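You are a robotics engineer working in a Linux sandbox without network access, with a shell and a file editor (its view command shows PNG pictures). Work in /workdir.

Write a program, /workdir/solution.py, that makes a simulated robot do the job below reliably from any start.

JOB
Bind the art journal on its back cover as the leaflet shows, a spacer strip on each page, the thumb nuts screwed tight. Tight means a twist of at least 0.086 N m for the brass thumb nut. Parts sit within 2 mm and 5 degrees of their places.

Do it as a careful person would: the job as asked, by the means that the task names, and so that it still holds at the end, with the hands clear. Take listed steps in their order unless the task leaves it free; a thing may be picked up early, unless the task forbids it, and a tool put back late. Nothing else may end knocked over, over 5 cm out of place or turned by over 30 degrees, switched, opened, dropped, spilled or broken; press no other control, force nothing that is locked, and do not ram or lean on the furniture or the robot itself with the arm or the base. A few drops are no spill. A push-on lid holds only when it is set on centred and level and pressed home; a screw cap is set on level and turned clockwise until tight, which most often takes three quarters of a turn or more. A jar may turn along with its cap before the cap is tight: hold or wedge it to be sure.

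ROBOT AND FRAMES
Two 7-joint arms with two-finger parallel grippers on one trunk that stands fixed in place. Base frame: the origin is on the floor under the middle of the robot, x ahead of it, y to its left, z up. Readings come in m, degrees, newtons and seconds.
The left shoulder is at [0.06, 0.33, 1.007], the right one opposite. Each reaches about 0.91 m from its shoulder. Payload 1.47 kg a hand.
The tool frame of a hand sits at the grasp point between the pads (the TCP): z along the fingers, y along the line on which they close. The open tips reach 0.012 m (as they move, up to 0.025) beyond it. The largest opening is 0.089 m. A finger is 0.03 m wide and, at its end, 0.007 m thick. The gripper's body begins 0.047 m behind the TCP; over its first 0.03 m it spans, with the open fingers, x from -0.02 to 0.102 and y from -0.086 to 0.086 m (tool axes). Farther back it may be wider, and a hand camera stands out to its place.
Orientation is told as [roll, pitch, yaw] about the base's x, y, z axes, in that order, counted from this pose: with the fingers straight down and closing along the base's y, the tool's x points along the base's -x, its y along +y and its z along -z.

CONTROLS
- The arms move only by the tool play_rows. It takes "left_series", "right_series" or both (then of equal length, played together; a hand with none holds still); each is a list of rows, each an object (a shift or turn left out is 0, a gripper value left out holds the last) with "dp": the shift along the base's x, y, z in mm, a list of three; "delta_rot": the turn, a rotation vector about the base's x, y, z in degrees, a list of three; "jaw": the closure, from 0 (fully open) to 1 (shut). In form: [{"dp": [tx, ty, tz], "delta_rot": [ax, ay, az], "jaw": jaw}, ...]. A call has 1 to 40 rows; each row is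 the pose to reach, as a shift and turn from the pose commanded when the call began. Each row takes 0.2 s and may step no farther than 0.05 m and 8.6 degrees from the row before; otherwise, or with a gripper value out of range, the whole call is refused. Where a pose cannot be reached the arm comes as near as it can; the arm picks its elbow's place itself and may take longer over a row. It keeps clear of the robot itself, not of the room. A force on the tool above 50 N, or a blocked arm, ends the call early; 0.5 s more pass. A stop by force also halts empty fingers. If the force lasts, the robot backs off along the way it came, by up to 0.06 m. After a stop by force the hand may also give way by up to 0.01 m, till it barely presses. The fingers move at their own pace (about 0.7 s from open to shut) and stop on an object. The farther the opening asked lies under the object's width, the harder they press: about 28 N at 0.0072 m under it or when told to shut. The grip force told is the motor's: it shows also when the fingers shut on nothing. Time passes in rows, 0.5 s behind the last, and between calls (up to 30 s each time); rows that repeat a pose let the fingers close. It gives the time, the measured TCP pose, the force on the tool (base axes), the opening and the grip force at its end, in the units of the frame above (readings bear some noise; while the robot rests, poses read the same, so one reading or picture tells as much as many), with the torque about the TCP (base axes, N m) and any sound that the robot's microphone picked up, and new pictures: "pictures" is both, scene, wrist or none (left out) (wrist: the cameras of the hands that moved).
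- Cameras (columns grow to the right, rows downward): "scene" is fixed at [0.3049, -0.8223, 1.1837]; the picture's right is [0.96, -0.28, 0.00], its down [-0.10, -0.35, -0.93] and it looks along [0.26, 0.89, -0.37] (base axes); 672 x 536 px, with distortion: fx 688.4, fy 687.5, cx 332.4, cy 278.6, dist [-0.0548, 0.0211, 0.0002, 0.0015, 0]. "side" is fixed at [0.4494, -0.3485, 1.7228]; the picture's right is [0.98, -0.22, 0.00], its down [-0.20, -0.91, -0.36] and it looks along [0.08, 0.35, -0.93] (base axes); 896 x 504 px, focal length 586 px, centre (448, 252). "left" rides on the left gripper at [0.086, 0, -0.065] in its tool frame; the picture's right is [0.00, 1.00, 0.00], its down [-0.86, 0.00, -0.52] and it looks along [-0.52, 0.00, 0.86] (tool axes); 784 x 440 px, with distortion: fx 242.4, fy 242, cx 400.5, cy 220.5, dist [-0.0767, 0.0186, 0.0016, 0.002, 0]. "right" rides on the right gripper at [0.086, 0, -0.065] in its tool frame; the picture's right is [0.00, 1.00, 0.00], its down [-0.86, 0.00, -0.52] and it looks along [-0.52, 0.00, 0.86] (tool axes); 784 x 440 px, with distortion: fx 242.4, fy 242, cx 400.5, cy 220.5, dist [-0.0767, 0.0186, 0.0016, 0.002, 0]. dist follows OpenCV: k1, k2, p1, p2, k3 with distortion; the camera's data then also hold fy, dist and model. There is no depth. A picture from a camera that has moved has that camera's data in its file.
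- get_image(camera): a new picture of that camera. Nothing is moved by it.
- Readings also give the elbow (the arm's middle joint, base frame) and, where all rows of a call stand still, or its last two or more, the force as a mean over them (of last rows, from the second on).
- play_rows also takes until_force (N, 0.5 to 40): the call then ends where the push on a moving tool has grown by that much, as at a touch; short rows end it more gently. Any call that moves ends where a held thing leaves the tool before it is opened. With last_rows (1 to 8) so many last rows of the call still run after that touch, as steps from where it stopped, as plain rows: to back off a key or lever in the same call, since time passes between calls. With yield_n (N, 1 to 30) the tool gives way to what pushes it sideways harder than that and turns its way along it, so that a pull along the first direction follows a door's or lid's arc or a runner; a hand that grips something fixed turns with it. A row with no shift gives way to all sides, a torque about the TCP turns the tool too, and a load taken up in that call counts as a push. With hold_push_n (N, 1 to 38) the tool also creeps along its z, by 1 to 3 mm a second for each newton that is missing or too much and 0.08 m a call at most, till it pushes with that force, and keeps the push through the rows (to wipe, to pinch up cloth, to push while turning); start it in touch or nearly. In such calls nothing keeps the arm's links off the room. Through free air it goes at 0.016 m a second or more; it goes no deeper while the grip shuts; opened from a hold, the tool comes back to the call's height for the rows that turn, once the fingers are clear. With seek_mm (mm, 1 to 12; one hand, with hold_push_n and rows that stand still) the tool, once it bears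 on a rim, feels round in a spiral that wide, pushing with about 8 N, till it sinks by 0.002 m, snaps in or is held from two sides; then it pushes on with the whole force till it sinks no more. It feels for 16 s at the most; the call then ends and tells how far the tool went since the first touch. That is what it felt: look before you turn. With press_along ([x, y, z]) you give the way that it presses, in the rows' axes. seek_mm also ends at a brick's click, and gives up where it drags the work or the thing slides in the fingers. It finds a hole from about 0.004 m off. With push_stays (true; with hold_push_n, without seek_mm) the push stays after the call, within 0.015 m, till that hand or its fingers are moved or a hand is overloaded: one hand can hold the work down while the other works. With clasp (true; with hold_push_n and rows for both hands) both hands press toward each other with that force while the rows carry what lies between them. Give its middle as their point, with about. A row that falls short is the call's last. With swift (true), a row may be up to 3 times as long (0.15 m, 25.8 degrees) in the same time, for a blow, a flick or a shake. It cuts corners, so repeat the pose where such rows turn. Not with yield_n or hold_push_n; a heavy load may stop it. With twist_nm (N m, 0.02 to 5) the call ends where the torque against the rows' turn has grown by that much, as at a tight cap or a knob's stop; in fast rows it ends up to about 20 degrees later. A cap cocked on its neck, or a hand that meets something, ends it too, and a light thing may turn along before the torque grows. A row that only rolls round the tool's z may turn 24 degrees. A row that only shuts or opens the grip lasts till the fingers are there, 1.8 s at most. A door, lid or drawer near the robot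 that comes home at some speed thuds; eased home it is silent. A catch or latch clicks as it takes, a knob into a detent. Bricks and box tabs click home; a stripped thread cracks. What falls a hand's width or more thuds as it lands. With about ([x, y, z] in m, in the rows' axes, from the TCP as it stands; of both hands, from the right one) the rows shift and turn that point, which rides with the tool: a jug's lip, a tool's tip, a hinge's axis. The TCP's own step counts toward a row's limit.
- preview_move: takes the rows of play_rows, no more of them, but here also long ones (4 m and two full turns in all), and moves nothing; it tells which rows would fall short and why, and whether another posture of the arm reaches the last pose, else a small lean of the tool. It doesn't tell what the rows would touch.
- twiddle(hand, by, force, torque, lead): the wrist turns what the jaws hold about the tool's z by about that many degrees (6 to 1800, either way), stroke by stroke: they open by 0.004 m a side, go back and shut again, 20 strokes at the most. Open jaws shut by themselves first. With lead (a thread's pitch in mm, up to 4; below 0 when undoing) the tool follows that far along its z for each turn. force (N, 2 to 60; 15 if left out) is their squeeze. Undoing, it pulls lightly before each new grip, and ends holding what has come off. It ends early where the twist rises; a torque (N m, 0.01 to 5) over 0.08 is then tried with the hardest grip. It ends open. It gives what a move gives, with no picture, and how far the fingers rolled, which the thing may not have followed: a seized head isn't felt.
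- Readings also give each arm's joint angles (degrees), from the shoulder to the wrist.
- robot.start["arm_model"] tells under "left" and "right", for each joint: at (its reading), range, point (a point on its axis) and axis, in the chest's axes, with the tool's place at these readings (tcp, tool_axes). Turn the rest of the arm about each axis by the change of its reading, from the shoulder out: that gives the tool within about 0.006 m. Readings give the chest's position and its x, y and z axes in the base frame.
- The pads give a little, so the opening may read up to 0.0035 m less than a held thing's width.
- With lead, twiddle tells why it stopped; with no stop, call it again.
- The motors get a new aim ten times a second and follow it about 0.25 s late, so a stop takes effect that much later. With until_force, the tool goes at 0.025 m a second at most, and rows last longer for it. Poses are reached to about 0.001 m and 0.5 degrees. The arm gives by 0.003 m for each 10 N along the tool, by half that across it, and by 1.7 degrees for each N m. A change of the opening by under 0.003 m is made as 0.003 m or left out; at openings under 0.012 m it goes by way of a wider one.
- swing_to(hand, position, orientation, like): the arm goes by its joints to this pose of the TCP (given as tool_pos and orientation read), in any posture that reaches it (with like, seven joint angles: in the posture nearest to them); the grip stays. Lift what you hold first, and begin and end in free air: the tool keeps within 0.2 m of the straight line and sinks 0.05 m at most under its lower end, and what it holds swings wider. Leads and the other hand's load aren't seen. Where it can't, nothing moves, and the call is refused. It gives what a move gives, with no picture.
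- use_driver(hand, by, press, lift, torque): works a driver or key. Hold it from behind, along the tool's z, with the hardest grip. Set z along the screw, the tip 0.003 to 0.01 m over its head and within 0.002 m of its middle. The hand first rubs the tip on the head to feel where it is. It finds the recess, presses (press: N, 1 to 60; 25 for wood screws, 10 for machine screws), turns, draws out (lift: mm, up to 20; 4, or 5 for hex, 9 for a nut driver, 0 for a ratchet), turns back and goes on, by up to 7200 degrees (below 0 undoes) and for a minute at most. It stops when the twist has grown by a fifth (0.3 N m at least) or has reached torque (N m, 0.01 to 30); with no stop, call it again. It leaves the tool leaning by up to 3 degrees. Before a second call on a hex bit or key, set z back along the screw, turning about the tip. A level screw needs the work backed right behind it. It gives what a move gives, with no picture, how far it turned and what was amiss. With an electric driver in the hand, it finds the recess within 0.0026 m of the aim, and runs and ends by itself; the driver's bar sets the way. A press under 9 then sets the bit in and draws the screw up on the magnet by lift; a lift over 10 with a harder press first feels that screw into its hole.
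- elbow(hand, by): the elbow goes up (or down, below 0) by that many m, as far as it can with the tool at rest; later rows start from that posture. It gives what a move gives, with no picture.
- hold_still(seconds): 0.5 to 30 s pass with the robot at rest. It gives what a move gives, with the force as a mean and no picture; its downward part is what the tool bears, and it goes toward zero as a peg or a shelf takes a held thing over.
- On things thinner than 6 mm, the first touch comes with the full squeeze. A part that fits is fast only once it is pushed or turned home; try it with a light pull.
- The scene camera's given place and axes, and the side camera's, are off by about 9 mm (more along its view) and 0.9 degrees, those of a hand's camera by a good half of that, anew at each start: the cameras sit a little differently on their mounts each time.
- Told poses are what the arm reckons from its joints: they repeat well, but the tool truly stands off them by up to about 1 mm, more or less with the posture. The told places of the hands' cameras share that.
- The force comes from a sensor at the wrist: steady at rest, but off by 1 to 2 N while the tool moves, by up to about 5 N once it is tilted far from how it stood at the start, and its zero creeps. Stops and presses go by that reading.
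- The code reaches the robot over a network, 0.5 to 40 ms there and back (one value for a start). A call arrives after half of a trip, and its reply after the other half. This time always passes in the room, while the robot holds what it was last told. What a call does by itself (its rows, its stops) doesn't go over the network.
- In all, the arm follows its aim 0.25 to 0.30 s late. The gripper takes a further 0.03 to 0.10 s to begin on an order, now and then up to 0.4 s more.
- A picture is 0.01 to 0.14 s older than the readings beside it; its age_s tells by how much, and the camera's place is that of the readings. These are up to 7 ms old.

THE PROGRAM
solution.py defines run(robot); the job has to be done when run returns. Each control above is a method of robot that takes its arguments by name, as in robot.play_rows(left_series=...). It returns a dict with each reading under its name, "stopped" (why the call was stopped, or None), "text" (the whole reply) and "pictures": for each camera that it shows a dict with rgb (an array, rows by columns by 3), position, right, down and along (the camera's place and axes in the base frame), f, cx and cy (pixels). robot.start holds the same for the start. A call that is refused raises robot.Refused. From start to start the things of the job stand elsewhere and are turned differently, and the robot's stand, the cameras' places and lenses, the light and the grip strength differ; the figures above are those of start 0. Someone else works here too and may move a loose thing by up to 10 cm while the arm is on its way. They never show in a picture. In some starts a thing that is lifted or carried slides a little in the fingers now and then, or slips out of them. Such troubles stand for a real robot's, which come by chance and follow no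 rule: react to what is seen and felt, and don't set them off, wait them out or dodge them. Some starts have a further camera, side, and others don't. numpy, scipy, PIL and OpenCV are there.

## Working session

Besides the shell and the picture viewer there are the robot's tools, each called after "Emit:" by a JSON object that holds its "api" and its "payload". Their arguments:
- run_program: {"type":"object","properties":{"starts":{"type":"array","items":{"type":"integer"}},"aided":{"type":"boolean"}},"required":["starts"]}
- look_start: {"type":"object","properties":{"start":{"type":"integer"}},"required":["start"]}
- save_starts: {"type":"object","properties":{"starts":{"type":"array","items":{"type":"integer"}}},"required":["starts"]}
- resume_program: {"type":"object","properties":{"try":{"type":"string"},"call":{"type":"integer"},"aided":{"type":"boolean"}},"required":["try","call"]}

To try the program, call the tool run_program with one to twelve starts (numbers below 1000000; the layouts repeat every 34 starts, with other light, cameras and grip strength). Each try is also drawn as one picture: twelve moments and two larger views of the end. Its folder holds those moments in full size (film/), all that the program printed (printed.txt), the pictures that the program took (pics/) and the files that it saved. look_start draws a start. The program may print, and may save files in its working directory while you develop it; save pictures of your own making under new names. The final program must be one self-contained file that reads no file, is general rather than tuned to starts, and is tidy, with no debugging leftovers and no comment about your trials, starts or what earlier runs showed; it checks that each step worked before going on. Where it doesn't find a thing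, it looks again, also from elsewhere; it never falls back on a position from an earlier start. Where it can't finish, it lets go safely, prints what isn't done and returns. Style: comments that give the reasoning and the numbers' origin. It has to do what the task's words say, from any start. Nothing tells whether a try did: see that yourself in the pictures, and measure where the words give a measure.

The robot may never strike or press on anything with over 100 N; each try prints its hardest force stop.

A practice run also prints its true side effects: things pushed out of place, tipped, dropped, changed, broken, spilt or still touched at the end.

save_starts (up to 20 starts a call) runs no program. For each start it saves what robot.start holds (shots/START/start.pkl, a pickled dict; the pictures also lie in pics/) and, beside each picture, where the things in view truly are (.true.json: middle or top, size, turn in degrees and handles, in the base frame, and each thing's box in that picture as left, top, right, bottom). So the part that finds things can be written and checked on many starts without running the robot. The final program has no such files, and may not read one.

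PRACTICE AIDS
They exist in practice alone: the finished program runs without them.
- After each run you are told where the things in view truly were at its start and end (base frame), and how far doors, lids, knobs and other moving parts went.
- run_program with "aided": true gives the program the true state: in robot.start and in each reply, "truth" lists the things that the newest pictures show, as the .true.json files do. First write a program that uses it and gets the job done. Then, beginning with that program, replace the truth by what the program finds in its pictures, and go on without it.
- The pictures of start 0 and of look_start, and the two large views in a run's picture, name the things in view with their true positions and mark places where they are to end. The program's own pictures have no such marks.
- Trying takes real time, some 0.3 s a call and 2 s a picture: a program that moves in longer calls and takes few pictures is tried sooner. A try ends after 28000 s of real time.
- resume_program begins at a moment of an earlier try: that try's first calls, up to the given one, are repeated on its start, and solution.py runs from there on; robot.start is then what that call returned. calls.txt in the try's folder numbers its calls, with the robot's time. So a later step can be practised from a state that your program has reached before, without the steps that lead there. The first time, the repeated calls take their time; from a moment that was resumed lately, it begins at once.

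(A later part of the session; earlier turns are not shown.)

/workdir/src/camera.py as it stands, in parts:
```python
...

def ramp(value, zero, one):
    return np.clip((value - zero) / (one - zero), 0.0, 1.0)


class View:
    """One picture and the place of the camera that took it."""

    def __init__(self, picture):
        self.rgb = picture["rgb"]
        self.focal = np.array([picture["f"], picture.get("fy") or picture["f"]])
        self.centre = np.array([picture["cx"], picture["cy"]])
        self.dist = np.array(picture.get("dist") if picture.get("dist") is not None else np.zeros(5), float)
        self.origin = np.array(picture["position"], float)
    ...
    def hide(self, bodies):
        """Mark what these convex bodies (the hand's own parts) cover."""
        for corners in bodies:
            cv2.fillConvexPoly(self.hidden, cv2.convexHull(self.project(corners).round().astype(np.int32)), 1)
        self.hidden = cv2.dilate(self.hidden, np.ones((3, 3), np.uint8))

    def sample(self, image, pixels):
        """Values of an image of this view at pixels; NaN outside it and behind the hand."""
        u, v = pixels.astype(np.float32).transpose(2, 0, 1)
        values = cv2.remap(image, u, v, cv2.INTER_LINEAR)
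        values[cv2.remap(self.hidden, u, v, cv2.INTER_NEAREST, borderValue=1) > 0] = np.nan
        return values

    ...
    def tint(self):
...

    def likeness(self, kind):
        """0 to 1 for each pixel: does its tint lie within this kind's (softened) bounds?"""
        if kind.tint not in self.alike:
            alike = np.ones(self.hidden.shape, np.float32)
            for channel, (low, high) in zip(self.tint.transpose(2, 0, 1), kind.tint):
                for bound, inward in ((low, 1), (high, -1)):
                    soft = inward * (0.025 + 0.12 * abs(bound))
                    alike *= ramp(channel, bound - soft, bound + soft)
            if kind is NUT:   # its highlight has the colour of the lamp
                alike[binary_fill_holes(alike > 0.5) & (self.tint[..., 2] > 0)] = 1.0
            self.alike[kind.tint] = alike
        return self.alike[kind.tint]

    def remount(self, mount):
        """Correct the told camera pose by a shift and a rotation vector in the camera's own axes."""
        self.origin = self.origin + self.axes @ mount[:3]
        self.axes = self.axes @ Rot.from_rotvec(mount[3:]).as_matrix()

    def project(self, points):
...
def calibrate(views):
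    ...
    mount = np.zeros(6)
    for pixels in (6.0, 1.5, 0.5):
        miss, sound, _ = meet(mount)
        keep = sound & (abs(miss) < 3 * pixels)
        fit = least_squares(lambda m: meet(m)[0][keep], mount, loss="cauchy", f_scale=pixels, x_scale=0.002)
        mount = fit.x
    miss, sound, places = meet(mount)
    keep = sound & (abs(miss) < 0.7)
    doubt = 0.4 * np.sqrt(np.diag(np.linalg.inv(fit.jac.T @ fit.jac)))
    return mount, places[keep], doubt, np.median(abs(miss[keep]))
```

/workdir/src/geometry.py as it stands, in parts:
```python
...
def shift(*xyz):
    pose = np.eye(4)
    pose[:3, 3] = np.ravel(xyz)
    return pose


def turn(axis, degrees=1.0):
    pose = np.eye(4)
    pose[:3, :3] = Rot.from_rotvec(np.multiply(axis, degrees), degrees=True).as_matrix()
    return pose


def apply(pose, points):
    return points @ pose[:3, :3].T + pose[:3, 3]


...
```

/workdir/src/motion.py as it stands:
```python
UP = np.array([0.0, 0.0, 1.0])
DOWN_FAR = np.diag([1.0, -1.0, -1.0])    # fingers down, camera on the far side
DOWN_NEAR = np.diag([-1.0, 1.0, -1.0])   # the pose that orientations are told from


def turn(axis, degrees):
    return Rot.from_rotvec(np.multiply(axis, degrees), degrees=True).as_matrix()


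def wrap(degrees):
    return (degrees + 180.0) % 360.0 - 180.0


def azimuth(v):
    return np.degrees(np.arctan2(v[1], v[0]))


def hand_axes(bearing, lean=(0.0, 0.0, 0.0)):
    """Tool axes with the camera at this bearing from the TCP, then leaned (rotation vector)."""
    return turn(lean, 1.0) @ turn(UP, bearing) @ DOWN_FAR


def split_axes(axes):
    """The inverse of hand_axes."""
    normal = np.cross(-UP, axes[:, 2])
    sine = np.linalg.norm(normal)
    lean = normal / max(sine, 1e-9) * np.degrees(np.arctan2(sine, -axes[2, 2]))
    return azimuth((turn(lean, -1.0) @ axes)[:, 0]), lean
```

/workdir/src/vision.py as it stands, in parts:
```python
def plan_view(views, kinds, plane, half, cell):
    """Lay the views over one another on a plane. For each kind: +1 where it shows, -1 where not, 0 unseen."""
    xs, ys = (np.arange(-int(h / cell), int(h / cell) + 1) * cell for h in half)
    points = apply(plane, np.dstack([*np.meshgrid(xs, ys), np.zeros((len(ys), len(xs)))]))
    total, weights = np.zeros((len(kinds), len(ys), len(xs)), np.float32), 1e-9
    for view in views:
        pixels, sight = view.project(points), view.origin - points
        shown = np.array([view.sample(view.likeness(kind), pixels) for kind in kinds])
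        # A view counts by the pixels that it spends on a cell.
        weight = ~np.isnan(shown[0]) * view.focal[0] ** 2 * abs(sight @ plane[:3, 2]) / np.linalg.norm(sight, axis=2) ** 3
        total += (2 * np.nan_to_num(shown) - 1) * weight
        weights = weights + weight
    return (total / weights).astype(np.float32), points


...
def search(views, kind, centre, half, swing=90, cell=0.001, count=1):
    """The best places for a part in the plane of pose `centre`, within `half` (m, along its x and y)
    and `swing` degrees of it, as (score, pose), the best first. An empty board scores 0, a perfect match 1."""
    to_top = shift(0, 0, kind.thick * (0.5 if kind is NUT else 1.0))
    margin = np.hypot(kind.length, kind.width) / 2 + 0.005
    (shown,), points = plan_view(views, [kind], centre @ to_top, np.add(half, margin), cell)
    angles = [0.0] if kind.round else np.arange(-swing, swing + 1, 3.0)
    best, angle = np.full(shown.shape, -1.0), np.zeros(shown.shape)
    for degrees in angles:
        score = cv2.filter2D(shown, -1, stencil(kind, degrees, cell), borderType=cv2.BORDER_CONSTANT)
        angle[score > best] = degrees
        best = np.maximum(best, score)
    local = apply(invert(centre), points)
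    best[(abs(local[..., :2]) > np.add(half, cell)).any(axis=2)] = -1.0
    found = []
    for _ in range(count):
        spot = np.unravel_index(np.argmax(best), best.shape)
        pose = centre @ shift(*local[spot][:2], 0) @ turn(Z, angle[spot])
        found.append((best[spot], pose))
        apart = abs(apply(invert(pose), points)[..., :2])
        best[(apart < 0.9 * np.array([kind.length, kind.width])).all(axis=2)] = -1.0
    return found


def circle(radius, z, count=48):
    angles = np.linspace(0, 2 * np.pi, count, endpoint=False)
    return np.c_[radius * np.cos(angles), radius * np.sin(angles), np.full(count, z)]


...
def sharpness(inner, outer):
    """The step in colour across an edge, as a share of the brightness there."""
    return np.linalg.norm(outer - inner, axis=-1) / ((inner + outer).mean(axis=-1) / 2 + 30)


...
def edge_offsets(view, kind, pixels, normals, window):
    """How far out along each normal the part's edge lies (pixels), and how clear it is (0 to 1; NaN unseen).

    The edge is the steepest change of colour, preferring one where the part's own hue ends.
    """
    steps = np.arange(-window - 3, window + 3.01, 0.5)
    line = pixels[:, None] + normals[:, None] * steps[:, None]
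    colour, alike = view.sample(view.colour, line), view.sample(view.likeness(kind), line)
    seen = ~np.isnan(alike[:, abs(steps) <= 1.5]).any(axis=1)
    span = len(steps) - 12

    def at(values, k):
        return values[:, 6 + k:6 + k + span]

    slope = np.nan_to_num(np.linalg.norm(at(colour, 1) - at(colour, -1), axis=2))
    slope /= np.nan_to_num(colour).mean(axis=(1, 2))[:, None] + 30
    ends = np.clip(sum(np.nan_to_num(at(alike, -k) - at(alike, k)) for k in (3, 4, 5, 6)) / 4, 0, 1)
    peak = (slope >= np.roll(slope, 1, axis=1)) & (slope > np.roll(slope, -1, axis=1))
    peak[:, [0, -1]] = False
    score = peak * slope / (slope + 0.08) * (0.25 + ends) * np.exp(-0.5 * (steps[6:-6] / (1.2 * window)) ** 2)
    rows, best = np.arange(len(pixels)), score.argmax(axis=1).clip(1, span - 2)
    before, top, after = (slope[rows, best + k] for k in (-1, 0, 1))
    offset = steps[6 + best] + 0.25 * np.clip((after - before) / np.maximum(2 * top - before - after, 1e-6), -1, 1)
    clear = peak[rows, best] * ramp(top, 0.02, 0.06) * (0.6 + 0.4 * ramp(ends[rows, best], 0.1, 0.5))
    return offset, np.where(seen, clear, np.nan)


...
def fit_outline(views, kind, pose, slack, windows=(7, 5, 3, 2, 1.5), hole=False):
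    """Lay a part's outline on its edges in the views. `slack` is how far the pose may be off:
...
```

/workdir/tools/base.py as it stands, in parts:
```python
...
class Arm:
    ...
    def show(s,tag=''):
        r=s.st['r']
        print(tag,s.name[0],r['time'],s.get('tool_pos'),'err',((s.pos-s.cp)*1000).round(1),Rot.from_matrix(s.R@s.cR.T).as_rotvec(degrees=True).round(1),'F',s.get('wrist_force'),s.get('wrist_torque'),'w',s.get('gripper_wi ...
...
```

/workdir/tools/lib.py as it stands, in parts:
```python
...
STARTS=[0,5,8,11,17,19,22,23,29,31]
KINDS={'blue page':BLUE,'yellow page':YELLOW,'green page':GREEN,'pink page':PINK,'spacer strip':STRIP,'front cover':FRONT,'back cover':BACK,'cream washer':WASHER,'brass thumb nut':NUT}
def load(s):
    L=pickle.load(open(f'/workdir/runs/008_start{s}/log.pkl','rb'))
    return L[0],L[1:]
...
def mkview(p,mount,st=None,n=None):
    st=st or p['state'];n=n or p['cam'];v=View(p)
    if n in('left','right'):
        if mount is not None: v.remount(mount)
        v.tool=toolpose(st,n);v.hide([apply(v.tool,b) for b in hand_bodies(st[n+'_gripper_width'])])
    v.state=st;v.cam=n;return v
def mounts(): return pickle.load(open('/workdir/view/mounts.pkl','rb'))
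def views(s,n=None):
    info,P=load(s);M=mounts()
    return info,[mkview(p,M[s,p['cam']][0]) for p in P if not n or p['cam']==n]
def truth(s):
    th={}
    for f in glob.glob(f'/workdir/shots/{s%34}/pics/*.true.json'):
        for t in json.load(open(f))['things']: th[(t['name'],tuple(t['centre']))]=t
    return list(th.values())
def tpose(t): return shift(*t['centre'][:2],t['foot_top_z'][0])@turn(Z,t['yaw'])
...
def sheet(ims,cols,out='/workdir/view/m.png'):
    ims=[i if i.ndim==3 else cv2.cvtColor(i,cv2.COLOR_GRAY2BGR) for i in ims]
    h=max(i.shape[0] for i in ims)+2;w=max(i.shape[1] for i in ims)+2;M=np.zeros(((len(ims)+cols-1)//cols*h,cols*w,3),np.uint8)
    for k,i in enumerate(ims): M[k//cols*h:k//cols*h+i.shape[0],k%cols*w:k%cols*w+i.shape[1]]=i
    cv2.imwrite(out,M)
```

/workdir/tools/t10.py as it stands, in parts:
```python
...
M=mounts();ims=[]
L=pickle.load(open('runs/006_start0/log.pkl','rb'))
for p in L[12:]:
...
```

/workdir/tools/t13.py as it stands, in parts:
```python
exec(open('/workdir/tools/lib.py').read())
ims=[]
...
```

View /workdir/view/m.png

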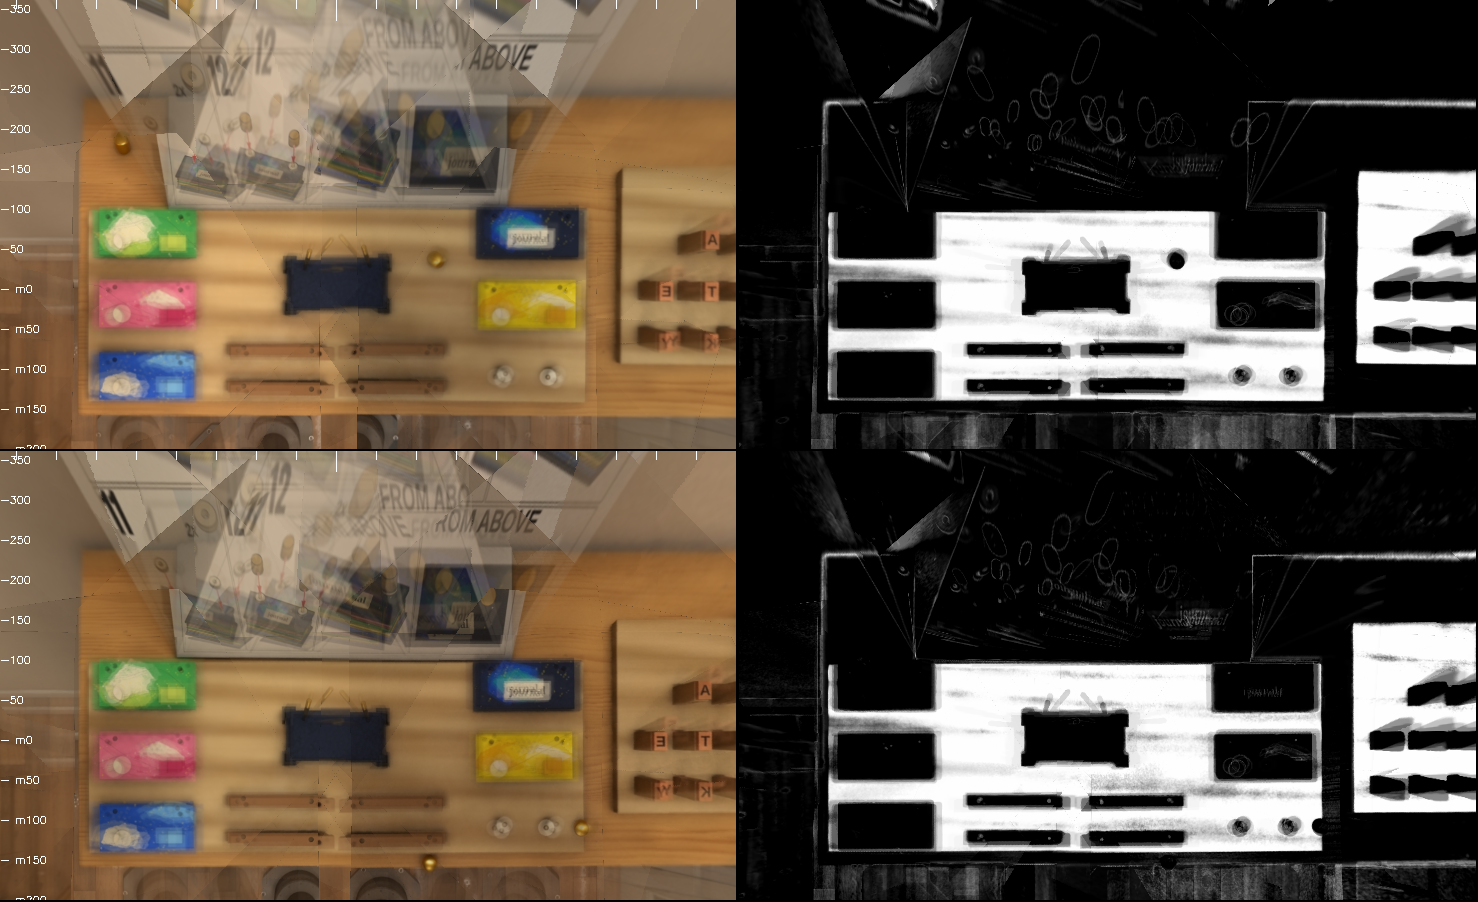

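View /workdir/view/m2.png

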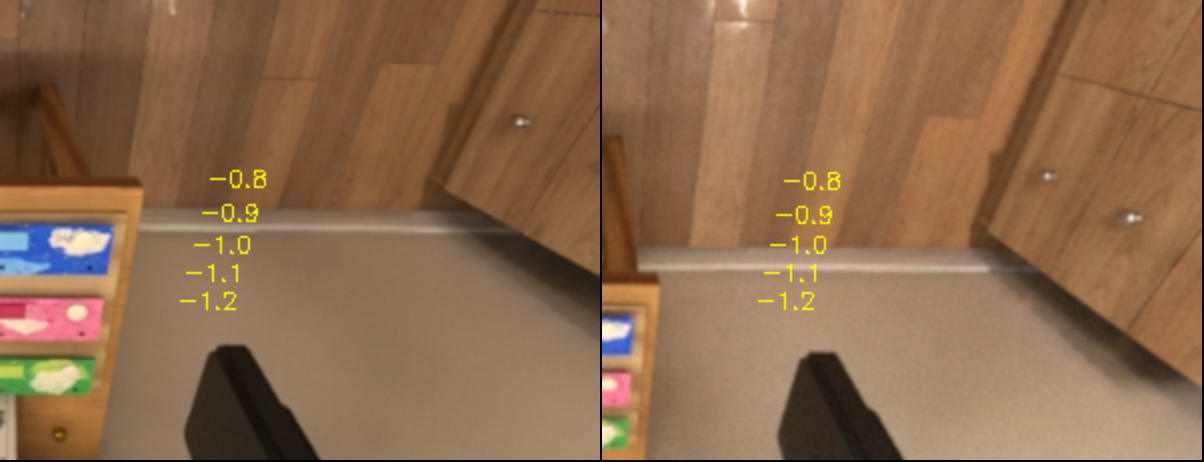

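```bash
cd /workdir
cat > tools/t14.py <<'E'
exec(open('/workdir/tools/lib.py').read())
M=mounts();L=pickle.load(open('runs/006_start0/log.pkl','rb'));B=np.array([.648,-.025]);ims=[]
for i,c,h in((12,(-.03,-.205),(.095,.025)),(13,(-.098,-.07),(.045,.06))):
    v=mkview(L[i],M[0,'right'][0]);r=.00025
    a,b=np.meshgrid(np.arange(h[0],-h[0],-r),np.arange(h[1],-h[1],-r))
    pts=np.dstack([B[0]+c[0]+a,B[1]+c[1]+b,0*a+.7585])
    im=np.nan_to_num(v.sample(v.colour,v.project(pts)))[:,:,::-1].astype(np.uint8).copy()
    for x in np.arange(-.15,.1,.01):
        u=int((c[0]+h[0]-x)/r);cv2.line(im,(u,0),(u,6),(0,0,255));cv2.putText(im,'%d'%round(x*1000),(u-10,16),0,.3,(0,0,0))
    for y in np.arange(-.3,.1,.01):
        u=int((c[1]+h[1]-y)/r);cv2.line(im,(0,u),(6,u),(0,0,255));cv2.putText(im,'%d'%round(y*1000),(8,u+3),0,.3,(0,0,0))
    ims.append(im)
sheet(ims,2)
def holes_show(V,k,pose):
    out=[]
    for v in V:
        for x in(-.042,.042):
            c=np.array([x,k.spine,k.thick])
            i,o=(v.sample(v.colour,v.project(apply(pose,c+circle(r,0,16)))[None]) for r in(.0015,.0045))
            out.append(np.median(sharpness(i,o)))
    return np.nanmean(out)
from collections import defaultdict
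R=defaultdict(list)
for s in STARTS:
    info,V=views(s)
    for t in truth(s):
        k=KINDS.get(t['name'])
        if k in PAGES or k is FRONT:
            vs=[v for v in V if np.linalg.norm(v.origin-t['centre'])<.24];vs=[v for v in vs if v.cam==vs[0].cam]
            p=fit_outline(vs,k,tpose(t),(.003,.003,.003,.3,.3,2)).pose
            R[k.name].append([holes_show(vs,k,p),holes_show(vs,k,p@turn(Z,180))])
    p=shift(info['B']-[0,0,.003])@turn(Z,-90)
    pts=np.array([(x,.019,z) for x in(-.042,.042) for z in np.arange(.008,.036,.002)])
    R['posts'].append([np.nanmean([v.sample(v.likeness(NUT),v.project(apply(q,pts))[None]) for v in V]) for q in(p,p@turn(Z,180))])
for k,a in R.items(): print(k,np.min(a,0).round(2),np.max(a,0).round(2))
E
python3 tools/t14.py; df -h /workdir | tail -1; ls runs/008_start5/pics | head -5; cat runs/008_start5/calls.txt | head -5; cat runs/007_start0/printed.txt | cut -c1-260 | head -12
```

```text
blue page [1.2  0.04] [1.44 0.05]
yellow page [1.14 0.09] [1.77 0.11]
green page [1.2  0.11] [1.47 0.16]
pink page [1.07 0.08] [1.37 0.09]
front cover [0.73 0.02] [0.92 0.04]
posts [0.42 0.  ] [0.82 0.03]
/dev/vda        252G  2.1G   80G   3% /
000_left.json
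000_left.png
000_right.json
000_right.png
000_scene.json
1 8.0 s play_rows
2 9.0 s hold_still
3 9.0 s get_image
4 9.0 s get_image
5 11.0 s play_rows
down r 224.2 [0.6668, -0.0678, 0.8192] err [-0.2 -0.3 -0. ] [ 0.  -0.1  0. ] F [-0.5, -0.3, 0.0] [0.02, -0.13, 0.0] w 0.0173 27.8 stopped in row 7 (right hand): the force on the tool changed by as much as was asked; the  
      T cream washer [0.667, -0.067, 0.786] -89.0 0 [0.784, 0.787]
      T brass thumb nut [0.667, -0.067, 0.798] 106.0 0 [0.792, 0.804]
turn r 227.0 [0.6667, -0.0675, 0.8189] err [-0.3  0.  -0.3] [0.1 0.1 0. ] F [-2.0, -0.1, 3.0] [0.0, -0.07, 0.02] w 0.0173 28.1  
turn r 228.6 [0.6663, -0.0665, 0.8185] err [-0.4  1.  -0.4] [ 0.  -0.1  0. ] F [-1.9, 1.5, 2.5] [0.07, 0.08, 0.02] w 0.0173 27.9  
turn r 230.3 [0.6664, -0.0665, 0.8184] err [ 0.1  0.  -0.1] [ 0.  -0.1 -0.1] F [-0.6, 1.9, 3.5] [0.09, 0.01, 0.01] w 0.0173 28.0  
      T cream washer [0.668, -0.068, 0.786] -89.0 1 [0.784, 0.787]
      T brass thumb nut [0.668, -0.068, 0.798] -15.0 1 [0.792, 0.804]
tw r 258.0 [0.6673, -0.0672, 0.8182] err [0. 0. 0.] [0. 0. 0.] F [-0.3, 0.3, -0.1] [-0.05, -0.06, 0.0] w 0.0275 0.0  ['fingers rolled: 360.0', 'strokes: 4']
['stopped', 'text', 'time', 'chest position', 'chest axes', 'fingers rolled', 'strokes', 'truth', 'pictures']
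      T cream washer [0.668, -0.068, 0.786] -89.0 0 [0.784, 0.787]
      T brass thumb nut [0.667, -0.067, 0.797] -15.0 0 [0.791, 0.803]
```

View /workdir/view/m.png

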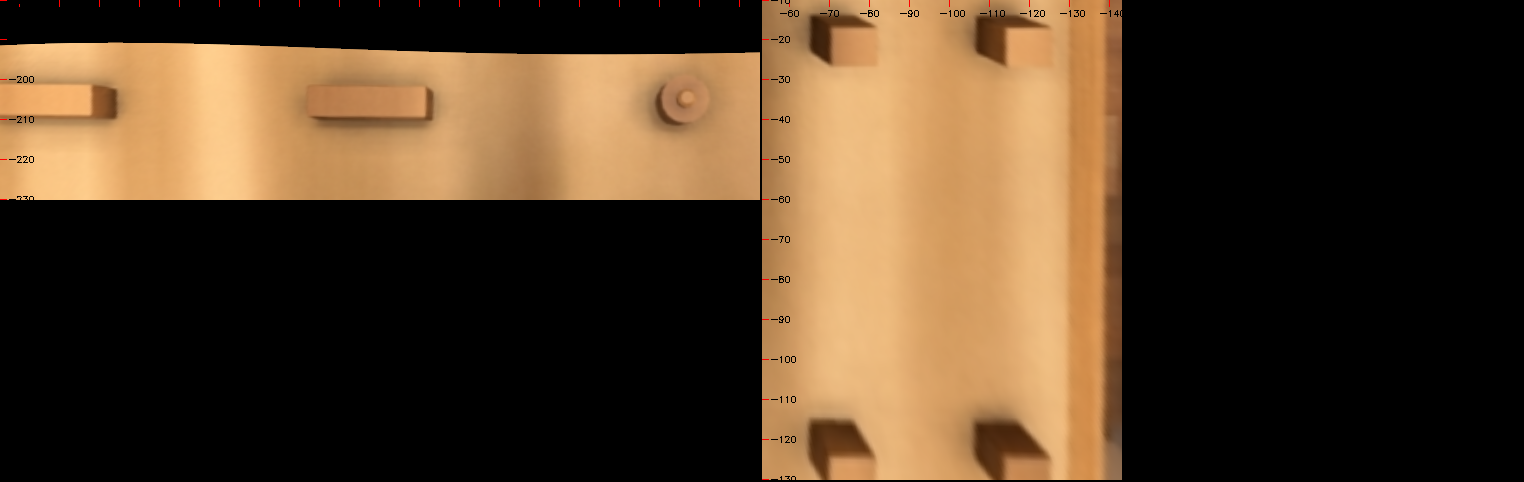

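```bash
cd /workdir; rm src/motion.py; cat > src/kit.py <<'E'
# ---------------------------------------------------------------------------------------------
# The kit. Sizes are the parts' own, in m. A part's frame sits at the middle of its underside,
# x along its length, y toward the spine, z up; `spine` is how far its holes lie off the middle.
# A tint is (log red/green, log blue/green, log green) against the pale board in the same picture,
# which cancels light and colour cast; the bounds are drawn halfway to the next colour on the table.
# ---------------------------------------------------------------------------------------------
Kind = namedtuple("Kind", "name length width thick spine tint round")
BACK = Kind("back cover", 0.126, 0.058, 0.003, 0.019, ((-0.44, -0.13), (0.38, 0.95), (-4, -0.7)), False)
FRONT = BACK._replace(name="front cover")
BLUE = Kind("blue page", 0.120, 0.055, 0.0023, 0.0185, ((-3, -0.42), (0.35, 3), (-3, 1)), False)
YELLOW = BLUE._replace(name="yellow page", tint=((-0.25, 0.28), (-6, -0.55), (-1.6, 1)))
GREEN = BLUE._replace(name="green page", tint=((-3, -0.25), (-0.9, -0.05), (-3, 1)))
PINK = BLUE._replace(name="pink page", tint=((0.24, 3), (0.28, 3), (-3, 1)))
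STRIP = Kind("spacer strip", 0.120, 0.015, 0.003, 0.0, ((0.09, 0.32), (-0.25, 0.13), (-2.2, -0.15)), False)
WASHER = Kind("washer", 0.019, 0.019, 0.003, 0.0, ((-0.26, -0.06), (0.13, 0.44), (-1.3, 1)), True)
NUT = Kind("thumb nut", 0.018, 0.018, 0.010, 0.0, ((-0.2, 0.8), (-3, -0.33), (-3, 1)), True)
PAGES = (BLUE, YELLOW, GREEN, PINK)
GOLD = ((-0.2, 0.2), (-3, -0.33), (-3, 1))     # a nut's top; its wall mirrors the reddish wood
PALE = ((-0.09, 0.085), (-0.12, 0.13), (-1.2, 0.4))   # the boards, as against the orange table

# The leaflet's steps 2 to 12, from the back cover up.
STEPS = (BLUE, STRIP, YELLOW, STRIP, GREEN, STRIP, PINK, STRIP, FRONT, WASHER, WASHER, NUT, NUT)

HOLE = 0.006          # the holes' diameter; the posts are 5 mm thick and 3.2 mm at the tip
POSTS = (-0.042, 0.042)
POST_TOP = 0.038      # above the back cover's underside
NUT_SINKS = 0.003     # a nut slips this far over the tip before its thread begins
PITCH = 0.0008
ART = 0.003           # the collage on a page and the dome on a nut stand this much higher at most
REST = 0.008          # the parts and the back cover lie this high above the board, on small rests
BOARD = 0.009         # the board's thickness
LEAFLET = (0.420, 0.297)   # A3
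E
python3 - <<'E'
s=open('src/camera.py').read()
a=s.index('    def likeness');b=s.index('    def remount')
s=s[:a]+'''    def likeness(self, bounds):
        """0 to 1 for each pixel: does its tint lie within these (softened) bounds?"""
        if bounds not in self.alike:
            alike = np.ones(self.hidden.shape, np.float32)
            for channel, (low, high) in zip(self.tint.transpose(2, 0, 1), bounds):
                for bound, inward in ((low, 1), (high, -1)):
                    soft = inward * (0.025 + 0.12 * abs(bound))
                    alike *= ramp(channel, bound - soft, bound + soft)
            if bounds in (NUT.tint, GOLD):   # the highlight on brass has the colour of the lamp
                alike[binary_fill_holes(alike > 0.5) & (self.tint[..., 2] > 0)] = 1.0
            self.alike[bounds] = alike
        return self.alike[bounds]

    def share(self, bounds, points):
        """How much of what shows at these points has this tint; NaN if none of them shows."""
        return mean_seen(self.sample(self.likeness(bounds), self.project(points)[None]))

'''+s[b:]
s=s.replace('''class View:''','''def mean_seen(values):
    values = np.ravel(values)
    return np.nanmean(values) if np.isfinite(values).any() else np.nan


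class View:''')
a=s.index('    doubt = 0.4')
s=s[:a]+'''    doubt = 0.4 * np.sqrt(np.diag(np.linalg.pinv(fit.jac.T @ fit.jac)))   # for rays good to 0.4 pixels
    return (mount, places[keep]) if keep.sum() > 100 and doubt[:3].max() < 0.0006 else None
'''
open('src/camera.py','w').write(s)
s=open('src/vision.py').read()
s=s.replace("def plan_view(views, kinds,","def plan_view(views, tints,").replace("For each kind: +1","For each tint: +1").replace("len(kinds)","len(tints)").replace("view.likeness(kind), pixels) for kind in kinds","view.likeness(tint), pixels) for tint in tints").replace("plan_view(views, [kind],","plan_view(views, [kind.tint],").replace("view.likeness(kind), line","view.likeness(kind.tint), line")
s+='''

def spine_side(views, kind, pose):
    """The pose or its half turn, whichever has the holes (on the back cover: the posts) where they show."""
    def evidence(pose):
        if kind is BACK:
            shafts = np.array([(x, kind.spine, z) for x in POSTS for z in np.linspace(0.008, POST_TOP, 15)])
            return mean_seen([view.share(NUT.tint, apply(pose, shafts)) for view in views])
        return mean_seen([np.median(sharpness(*(view.sample(view.colour, view.project(apply(pose, ring))[None]) for ring in rings)))
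                          for view in views for x in POSTS
                          for rings in [[circle(r * HOLE, kind.thick, 16) + (x, kind.spine, 0) for r in (0.25, 0.75)]]])

    other = pose @ turn(Z, 180)
    return other if kind.spine and evidence(other) > evidence(pose) + 0.2 else pose
'''
open('src/vision.py','w').write(s)
E
cat > src/gripper.py <<'E'
# ---------------------------------------------------------------------------------------------
# The hands. A hand's pose is thought of as the bearing of its camera from the TCP (0 is away
# from the robot) with the fingers straight down, followed by a lean about a level axis.
# ---------------------------------------------------------------------------------------------
WIDEST = 0.089
DOWN = turn(X, 180)          # fingers down, camera at bearing 0
TOLD_ZERO = turn(Y, 180)     # the pose that orientations are told from


def tip_length(opening):
    """How far the fingertips reach beyond the TCP (found by touch): they swing on a linkage."""
    return np.interp(opening, [0, 0.018, 0.036, 0.055, 0.071, 0.089], [0.0245, 0.0254, 0.0247, 0.0222, 0.0187, 0.0124])


def hand_bodies(opening):
    """Corners of the convex bodies that a hand's own camera sees, in the tool frame: pads, links, palm."""
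    tip, half = tip_length(opening), opening / 2
    pad = [(x, half + y, tip - z) for x in (-0.015, 0.015) for y, z in ((0, 0), (0.006, 0), (0, 0.038), (0.012, 0.038))]
    link = [(x, y, z) for x in (-0.014, 0.014)
            for y, z in ((half + 0.004, tip - 0.035), (half + 0.022, tip - 0.040), (0.012, -0.065), (0.066 + 0.45 * half, -0.065))]
    palm = [(x * wide, y, z) for x in (-1, 1) for y in (-0.055, 0.055) for wide, z in ((0.026, -0.047), (0.031, -0.07))]
    return [np.array(body) * (1, side, 1) for body in (pad, link) for side in (1, -1)] + [np.array(palm)]


@cache
def hand_points(opening):
    """Points about 5 mm apart on those bodies, on the camera and on the box at the hand's back."""
    boxes = [((0.070, 0.104), (-0.015, 0.015), (-0.047, -0.082)), ((-0.063, -0.03), (-0.02, 0.02), (-0.075, -0.115))]
    points = np.vstack([np.linspace(a, b, 2 + int(np.linalg.norm(a - b) / 0.005))
                        for body in hand_bodies(opening) + [np.array(list(product(*box))) for box in boxes]
                        for a, b in combinations(body, 2) if np.sum(abs(a - b) > 1e-6) <= 2])
    return points[np.unique(np.round(points / 0.003), axis=0, return_index=True)[1]]


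def hand_pose(position, bearing, lean=(0, 0, 0)):
    return shift(position) @ turn(lean) @ turn(Z, bearing) @ DOWN


def bearing_and_lean(pose):
    normal = np.cross(-Z, pose[:3, 2])
    lean = normal / max(np.linalg.norm(normal), 1e-9) * (180 - tilt(pose))
    return azimuth((turn(-lean) @ pose)[:3, 0]), lean


def glide(start, end, bearing=None, step=0.04):
    """Poses along the straight way, `step` m and 8 degrees apart at most (a row may take 50 mm and 8.6).

    The camera never swings through bearing 180, where the last joint has its stop.
    """
    (from_bearing, from_lean), (to_bearing, to_lean) = bearing_and_lean(start), bearing_and_lean(end)
    a = np.r_[start[:3, 3], from_bearing if bearing is None else bearing, from_lean]
    b = np.r_[end[:3, 3], to_bearing, to_lean]
    count = max(np.linalg.norm((b - a)[:3]) / step, (abs(b[3] - a[3]) + np.linalg.norm((b - a)[4:])) / 8, 1)
    return [hand_pose(v[:3], v[3], v[4:]) for v in np.linspace(a, b, int(np.ceil(count)) + 1)[1:]]


class Hand:
    def __init__(self, robot, name):
        self.robot, self.name, self.reading = robot, name, robot.start
        self.side = 1 if name == "left" else -1
        arm = robot.start["arm_model"][name]
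        shoulder, elbow, wrist = (np.array(arm["point"][joint]) for joint in (0, 3, 4))
        self.shoulder = shoulder + robot.start["chest position"]
        self.arm_length = np.linalg.norm(elbow - shoulder) + np.linalg.norm(wrist - elbow)
        along = self.measured[:3, 2]
        self.wrist_behind = (arm["tcp"] - wrist) @ along
        self.wrist_beside = np.linalg.norm(np.cross(arm["tcp"] - wrist, along))
        self.aim, self.readings_taken = self.measured, 1
        wound = self.side * self.read("joint angles")[6]   # tells from which side the camera came to face the robot
        self.bearing = wound + wrap(bearing_and_lean(self.aim)[0] - wound)
        self.opening = WIDEST
        self.mount = np.zeros(6)
        # Out of the other arm's way: at shoulder height, a forearm ahead and a little outward.
        self.parking = hand_pose(self.shoulder + (0.33, 0.06 * self.side, 0), -90 * self.side)

    def read(self, key):
        return np.array(self.reading[f"{self.name}_{key}"])

    @property
    def measured(self):
        pose = shift(self.read("tool_pos"))
        pose[:3, :3] = Rot.from_euler("xyz", self.read("orientation"), degrees=True).as_matrix()
        return pose @ TOLD_ZERO

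    def spare_reach(self, pose):
        """By how many m the arm is longer than this pose needs; below 0 it falls short.

        The wrist joint can lie anywhere on a circle round the tool's axis. A pose with the camera
        within 40 degrees of facing the shoulder is too near the last joint's stop and counts as out of reach.
        """
        outward = pose[:3, 3] - self.shoulder
        bearing = bearing_and_lean(pose)[0]
        if abs(bearing - azimuth(outward)) > 140 or abs(bearing) > 170:
            return -1.0
        along = outward @ pose[:3, 2] - self.wrist_behind
        across = np.linalg.norm(np.cross(outward, pose[:3, 2])) - self.wrist_beside
        return self.arm_length - np.hypot(along, across)

    def play(self, poses, opening=None, **options):
        """Go through the poses, a row each. Returns why the arm was stopped, or None."""
        for first in range(0, len(poses), 40):
            chunk = poses[first:first + 40]
            rows = [{"dp": list(1000 * (pose[:3, 3] - self.aim[:3, 3])), "delta_rot": list(turn_between(self.aim, pose))}
                    for pose in chunk]
            if opening is not None:
                self.opening = min(opening, WIDEST)
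                rows[0]["jaw"] = 1 - self.opening / WIDEST
            self.reading = self.robot.play_rows(**{f"{self.name}_series": rows}, **options)
            stopped = self.reading["stopped"]
            self.follow(chunk, stopped)
            if stopped:
                return stopped
        return None

    def follow(self, poses, stopped):
        """Keep track of the commanded pose, which the rows count from and no reading tells.

        A move ends some 0.4 mm off it at random, so readings are averaged in; after a stop the
        average starts anew.
        """
        measured = self.measured
        off, turned = measured[:3, 3] - poses[-1][:3, 3], turn_between(poses[-1], measured)
        astray = stopped or np.linalg.norm(off) > 0.0025 or np.linalg.norm(turned) > 1.5
        self.readings_taken = 1 if astray else min(self.readings_taken + 1, 8)
        self.aim = turn(turned / self.readings_taken) @ poses[-1]
        self.aim[:3, 3] = poses[-1][:3, 3] + off / self.readings_taken
        for pose in poses + [self.aim]:
            self.bearing += wrap(bearing_and_lean(pose)[0] - self.bearing)

    def move(self, pose, opening=None, step=0.04, **options):
        return self.play(glide(self.aim, pose, self.bearing, step), opening, **options)

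    def rise(self, by, **options):
        return self.move(shift(0, 0, by) @ self.aim, **options)

    def set_jaws(self, opening):
        """Open or shut on the spot; 0 grips with the full 28 N."""
        return self.play([self.aim] * 2, opening)

    def view(self, picture):
        view = View(picture)
        view.remount(self.mount)
        view.hide([apply(self.measured, body) for body in hand_bodies(self.read("gripper_width"))])
        return view

    def look(self):
        """A picture with the arm at rest: pictures are older than the pose told with them."""
        self.reading = self.robot.hold_still(seconds=0.5)
        return self.view(self.robot.get_image(camera=self.name)["pictures"][self.name])
E
cat > src/geometry.py <<'E'
# ---------------------------------------------------------------------------------------------
# Poses are 4 x 4 matrices in the base frame; lengths in m, angles in degrees.
# ---------------------------------------------------------------------------------------------
X, Y, Z = np.eye(3)


def unit(v):
    return v / np.linalg.norm(v, axis=-1, keepdims=True)


def wrap(degrees):
    return (degrees + 180.0) % 360.0 - 180.0


def azimuth(v):
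    return np.degrees(np.arctan2(v[..., 1], v[..., 0]))


def ramp(value, zero, one):
    return np.clip((value - zero) / (one - zero), 0.0, 1.0)


def shift(*xyz):
    pose = np.eye(4)
    pose[:3, 3] = np.ravel(xyz)
    return pose


def turn(axis, degrees=1.0):
    pose = np.eye(4)
    pose[:3, :3] = cv2.Rodrigues(np.radians(np.multiply(axis, float(degrees))))[0]
    return pose


def turn_between(start, end):
    return Rot.from_matrix(end[:3, :3] @ start[:3, :3].T).as_rotvec(degrees=True)


def apply(pose, points):
    return points @ pose[:3, :3].T + pose[:3, 3]


def invert(pose):
    return np.linalg.inv(pose)


def tilt(pose):
    return np.degrees(np.arccos(np.clip(pose[2, 2], -1, 1)))


def level(pose):
    return shift(pose[:3, 3]) @ turn(Z, azimuth(pose[:3, 0]))


def distance(a, b):
    return np.linalg.norm(a[:3, 3] - b[:3, 3])
E
python3 - <<'E'
s=open('src/camera.py').read()
a=s.index('def ramp');b=s.index('def mean_seen')
s=s[:a]+s[b:]
open('src/camera.py','w').write(s)
E
cat > src/head.py <<'E'
from collections import namedtuple
from functools import cache, cached_property
from itertools import combinations, product

import cv2
import numpy as np
from scipy.ndimage import binary_fill_holes
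from scipy.optimize import least_squares
from scipy.spatial.transform import Rotation as Rot
E
cat > src/survey.py <<'E'
# ---------------------------------------------------------------------------------------------
# Finding the things. `bench` is a level frame under the back cover's middle, x away from the robot.
# ---------------------------------------------------------------------------------------------
def find_bench(views):
    """The bench, to a few cm, from far-off views; None if they do not show it.

    The four pages show in the same place in all views only on the plane in which they lie. The
    back cover is the plate on that plane that is navy all over; the front one bears a label.
    """
    def pages_at(height):   # looked for in all that the arms can reach in front of the robot
        shown, points = plan_view(views, [page.tint for page in PAGES], shift(0.65, 0, height), (0.40, 0.70), 0.006)
        scores = [cv2.blur(s, (11, 11)) for s in shown]
        return sum(s.max() for s in scores), [points.reshape(-1, 3)[s.argmax()] for s in scores]

    height = max(np.arange(0.60, 0.96, 0.02), key=lambda h: pages_at(h)[0])
    height = max(height + np.arange(-0.015, 0.016, 0.005), key=lambda h: pages_at(h)[0])
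    pages, places = pages_at(height)
    middle = shift(np.mean(places, axis=0) - BLUE.thick * Z) @ turn(Z, -90)
    score, pose = search(views, BACK, middle, (0.30, 0.20), swing=45, cell=0.004)[0]
    return pose @ turn(Z, 90) if pages > 0 and score > 0.4 else None


def find_level(spots, bench):
    """The height of the pages' undersides: most of the texture near the bench is the art on them."""
    heights = spots[(abs(apply(invert(bench), spots)) < (0.15, 0.35, 0.06)).all(axis=1), 2]
    alike = abs(heights - heights[:, None]) < 0.003
    return np.median(heights[alike[alike.sum(axis=1).argmax()]]) - BLUE.thick


def find_leaflet(spots, bench):
    """The middle of the leaflet's lower edge (x across it, y up it, z out of it), or None: most
    of the textured spots above and behind the board lie on its plane."""
    local = apply(invert(bench), spots)
    spots = spots[(local[:, 2] > 0.02) & (local[:, 0] > 0) & (np.linalg.norm(local, axis=1) < 0.5)]
    if len(spots) < 30:
        return None
    threes = spots[np.random.default_rng(0).integers(len(spots), size=(300, 3))]
    normals = np.cross(threes[:, 1] - threes[:, 0], threes[:, 2] - threes[:, 0])
    on = abs(spots @ normals.T - (threes[:, 0] * normals).sum(1)) < 0.003 * np.linalg.norm(normals, axis=1)
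    spots = spots[on[:, on.sum(0).argmax()]]
    normal = np.linalg.svd(spots - spots.mean(0), full_matrices=False)[2][2]
    normal *= np.sign(normal[2])
    across = unit(np.cross(Z, normal))
    pose = shift(spots.mean(0))
    pose[:3, :3] = np.transpose([across, np.cross(normal, across), normal])
    # Its margins are blank, so it is taken to stand as nearly behind the book as the print allows.
    printed, half = apply(invert(pose), spots)[:, 0], LEAFLET[0] / 2
    middle = np.clip((invert(pose) @ bench)[0, 3], np.percentile(printed, 99) - half, np.percentile(printed, 1) + half)
    return pose @ shift(middle, (bench[2, 3] - REST - pose[2, 3]) / pose[2, 1], 0)


def covers(kind, pose, point, margin=0.0):
    return (abs(apply(invert(pose), point)[:2]) < (kind.length / 2 + margin, kind.width / 2 + margin)).all()


def find_parts(views, kind, bench, others, half=(0.42, 0.25)):
    """All parts of a kind that lie flat on the rests, the board or the table, as (score, pose), the
    best first. `others` are parts known to be there, whose art must not be mistaken for one."""
    least = {STRIP: 0.5, WASHER: 0.5, NUT: 0.55}.get(kind, 0.3)   # between a part's score and the best of the clutter
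    found = [hit for drop in ((REST, REST + BOARD) if kind is NUT else (0.0,))
             for hit in search(views, kind, bench @ shift(0, 0, -drop) @ turn(Z, -90), half, cell=0.002, count=12)]
    parts = []
    for score, pose in sorted(found, key=lambda hit: -hit[0]):
        taken = [(part.kind, part.pose) for part in others] + [(kind, known) for _, known in parts]
        if score < least or any(covers(*known, pose[:3, 3], 0.004) for known in taken):
            continue
        top = apply(pose, circle(0.005, kind.thick))
        if kind is not NUT or mean_seen([view.share(GOLD, top) for view in views]) > 0.3:
            parts.append((score, pose))
    return parts


class Part:
    def __init__(self, kind, pose):
        self.kind, self.pose = kind, pose
        self.home = pose   # where it lay at first, on its rests
E
cat > tools/lib.py.new <<'E'
E
rm tools/lib.py.new; sed -i "s/'vision','survey')/'vision','survey','room','plan','job')/" tools/lib.py
cat > tools/t15.py <<'E'
exec(open('/workdir/tools/lib.py').read())
M=mounts()
for s in STARTS:
    info,V=views(s);B=info['B'];t0=time.time()
    bench=shift(B+[.02,-.03,.03]);spots=np.vstack([M[s,n][1] for n in('left','right')])
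    bench[2,3]=find_level(spots,bench)
    sc,p=search(V,BACK,bench@turn(Z,-90),(.1,.1),swing=15,cell=.002)[0]
    bench=p@turn(Z,90);L=find_leaflet(spots,bench);parts=[Part(BACK,p)];T=truth(s);out=[]
    for k in dict.fromkeys(STEPS):
        F=find_parts(V,k,bench,parts)
        for sc,p in F:
            d=min(distance(p,tpose(t)) for t in T if KINDS.get(t['name'])==k)
            if d>.004 or k is NUT or len(F)!=STEPS.count(k): out.append('%s %.2f %.0fmm'%(k.name,sc,d*1000)+(' g%.2f'%mean_seen([v.share(GOLD,apply(p,circle(.005,.01))) for v in V]) if k is NUT else ''))
        parts+=[Part(k,p) for sc,p in F[:STEPS.count(k)]]
    print(s,(bench[:3,3]-B+[0,0,.003])*1000,(L[:3,3]-B).round(3),len(parts),out,round(time.time()-t0))
E
python3 tools/t15.py; python3 -c "
exec(open('tools/lib.py').read())
print(len(hand_points(.03)))"
```

```text
0 [0.    0.    0.715] [ 0.099 -0.    -0.01 ] 14 ['thumb nut 0.86 1mm g0.89', 'thumb nut 0.74 2mm g0.79'] 5
5 [ 0.    -2.     1.387] [ 0.099 -0.002 -0.01 ] 14 ['thumb nut 0.73 3mm g0.79', 'thumb nut 0.71 2mm g0.65'] 5
8 [-2.     0.     0.839] [ 0.103 -0.001 -0.01 ] 14 ['front cover 0.54 5mm', 'thumb nut 0.89 1mm g0.74', 'thumb nut 0.86 2mm g0.79'] 5
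11 [-2.     2.     0.557] [ 0.098  0.002 -0.01 ] 14 ['thumb nut 0.93 1mm g0.80', 'thumb nut 0.92 2mm g0.86'] 5
17 [ 0.     0.    -0.464] [ 0.103 -0.002 -0.011] 14 ['thumb nut 0.91 2mm g0.89', 'thumb nut 0.75 12mm g0.54'] 5
19 [-2.     0.     1.167] [ 0.099 -0.001 -0.01 ] 14 ['thumb nut 0.82 1mm g0.89', 'thumb nut 0.73 3mm g0.75'] 5
22 [0.   0.   0.39] [ 0.099 -0.    -0.011] 14 ['thumb nut 0.84 1mm g0.67', 'thumb nut 0.84 1mm g0.77'] 5
23 [0.    0.    0.384] [ 0.099 -0.    -0.011] 14 ['thumb nut 0.93 0mm g0.94', 'thumb nut 0.92 0mm g0.87'] 5
29 [ 0.    0.   -0.47] [ 0.1   -0.001 -0.011] 14 ['thumb nut 0.69 2mm g0.82', 'thumb nut 0.69 6mm g0.42'] 5
31 [0.    0.    0.931] [ 0.099  0.    -0.01 ] 14 ['thumb nut 0.90 1mm g0.94', 'thumb nut 0.66 5mm g0.64'] 5
1261
```

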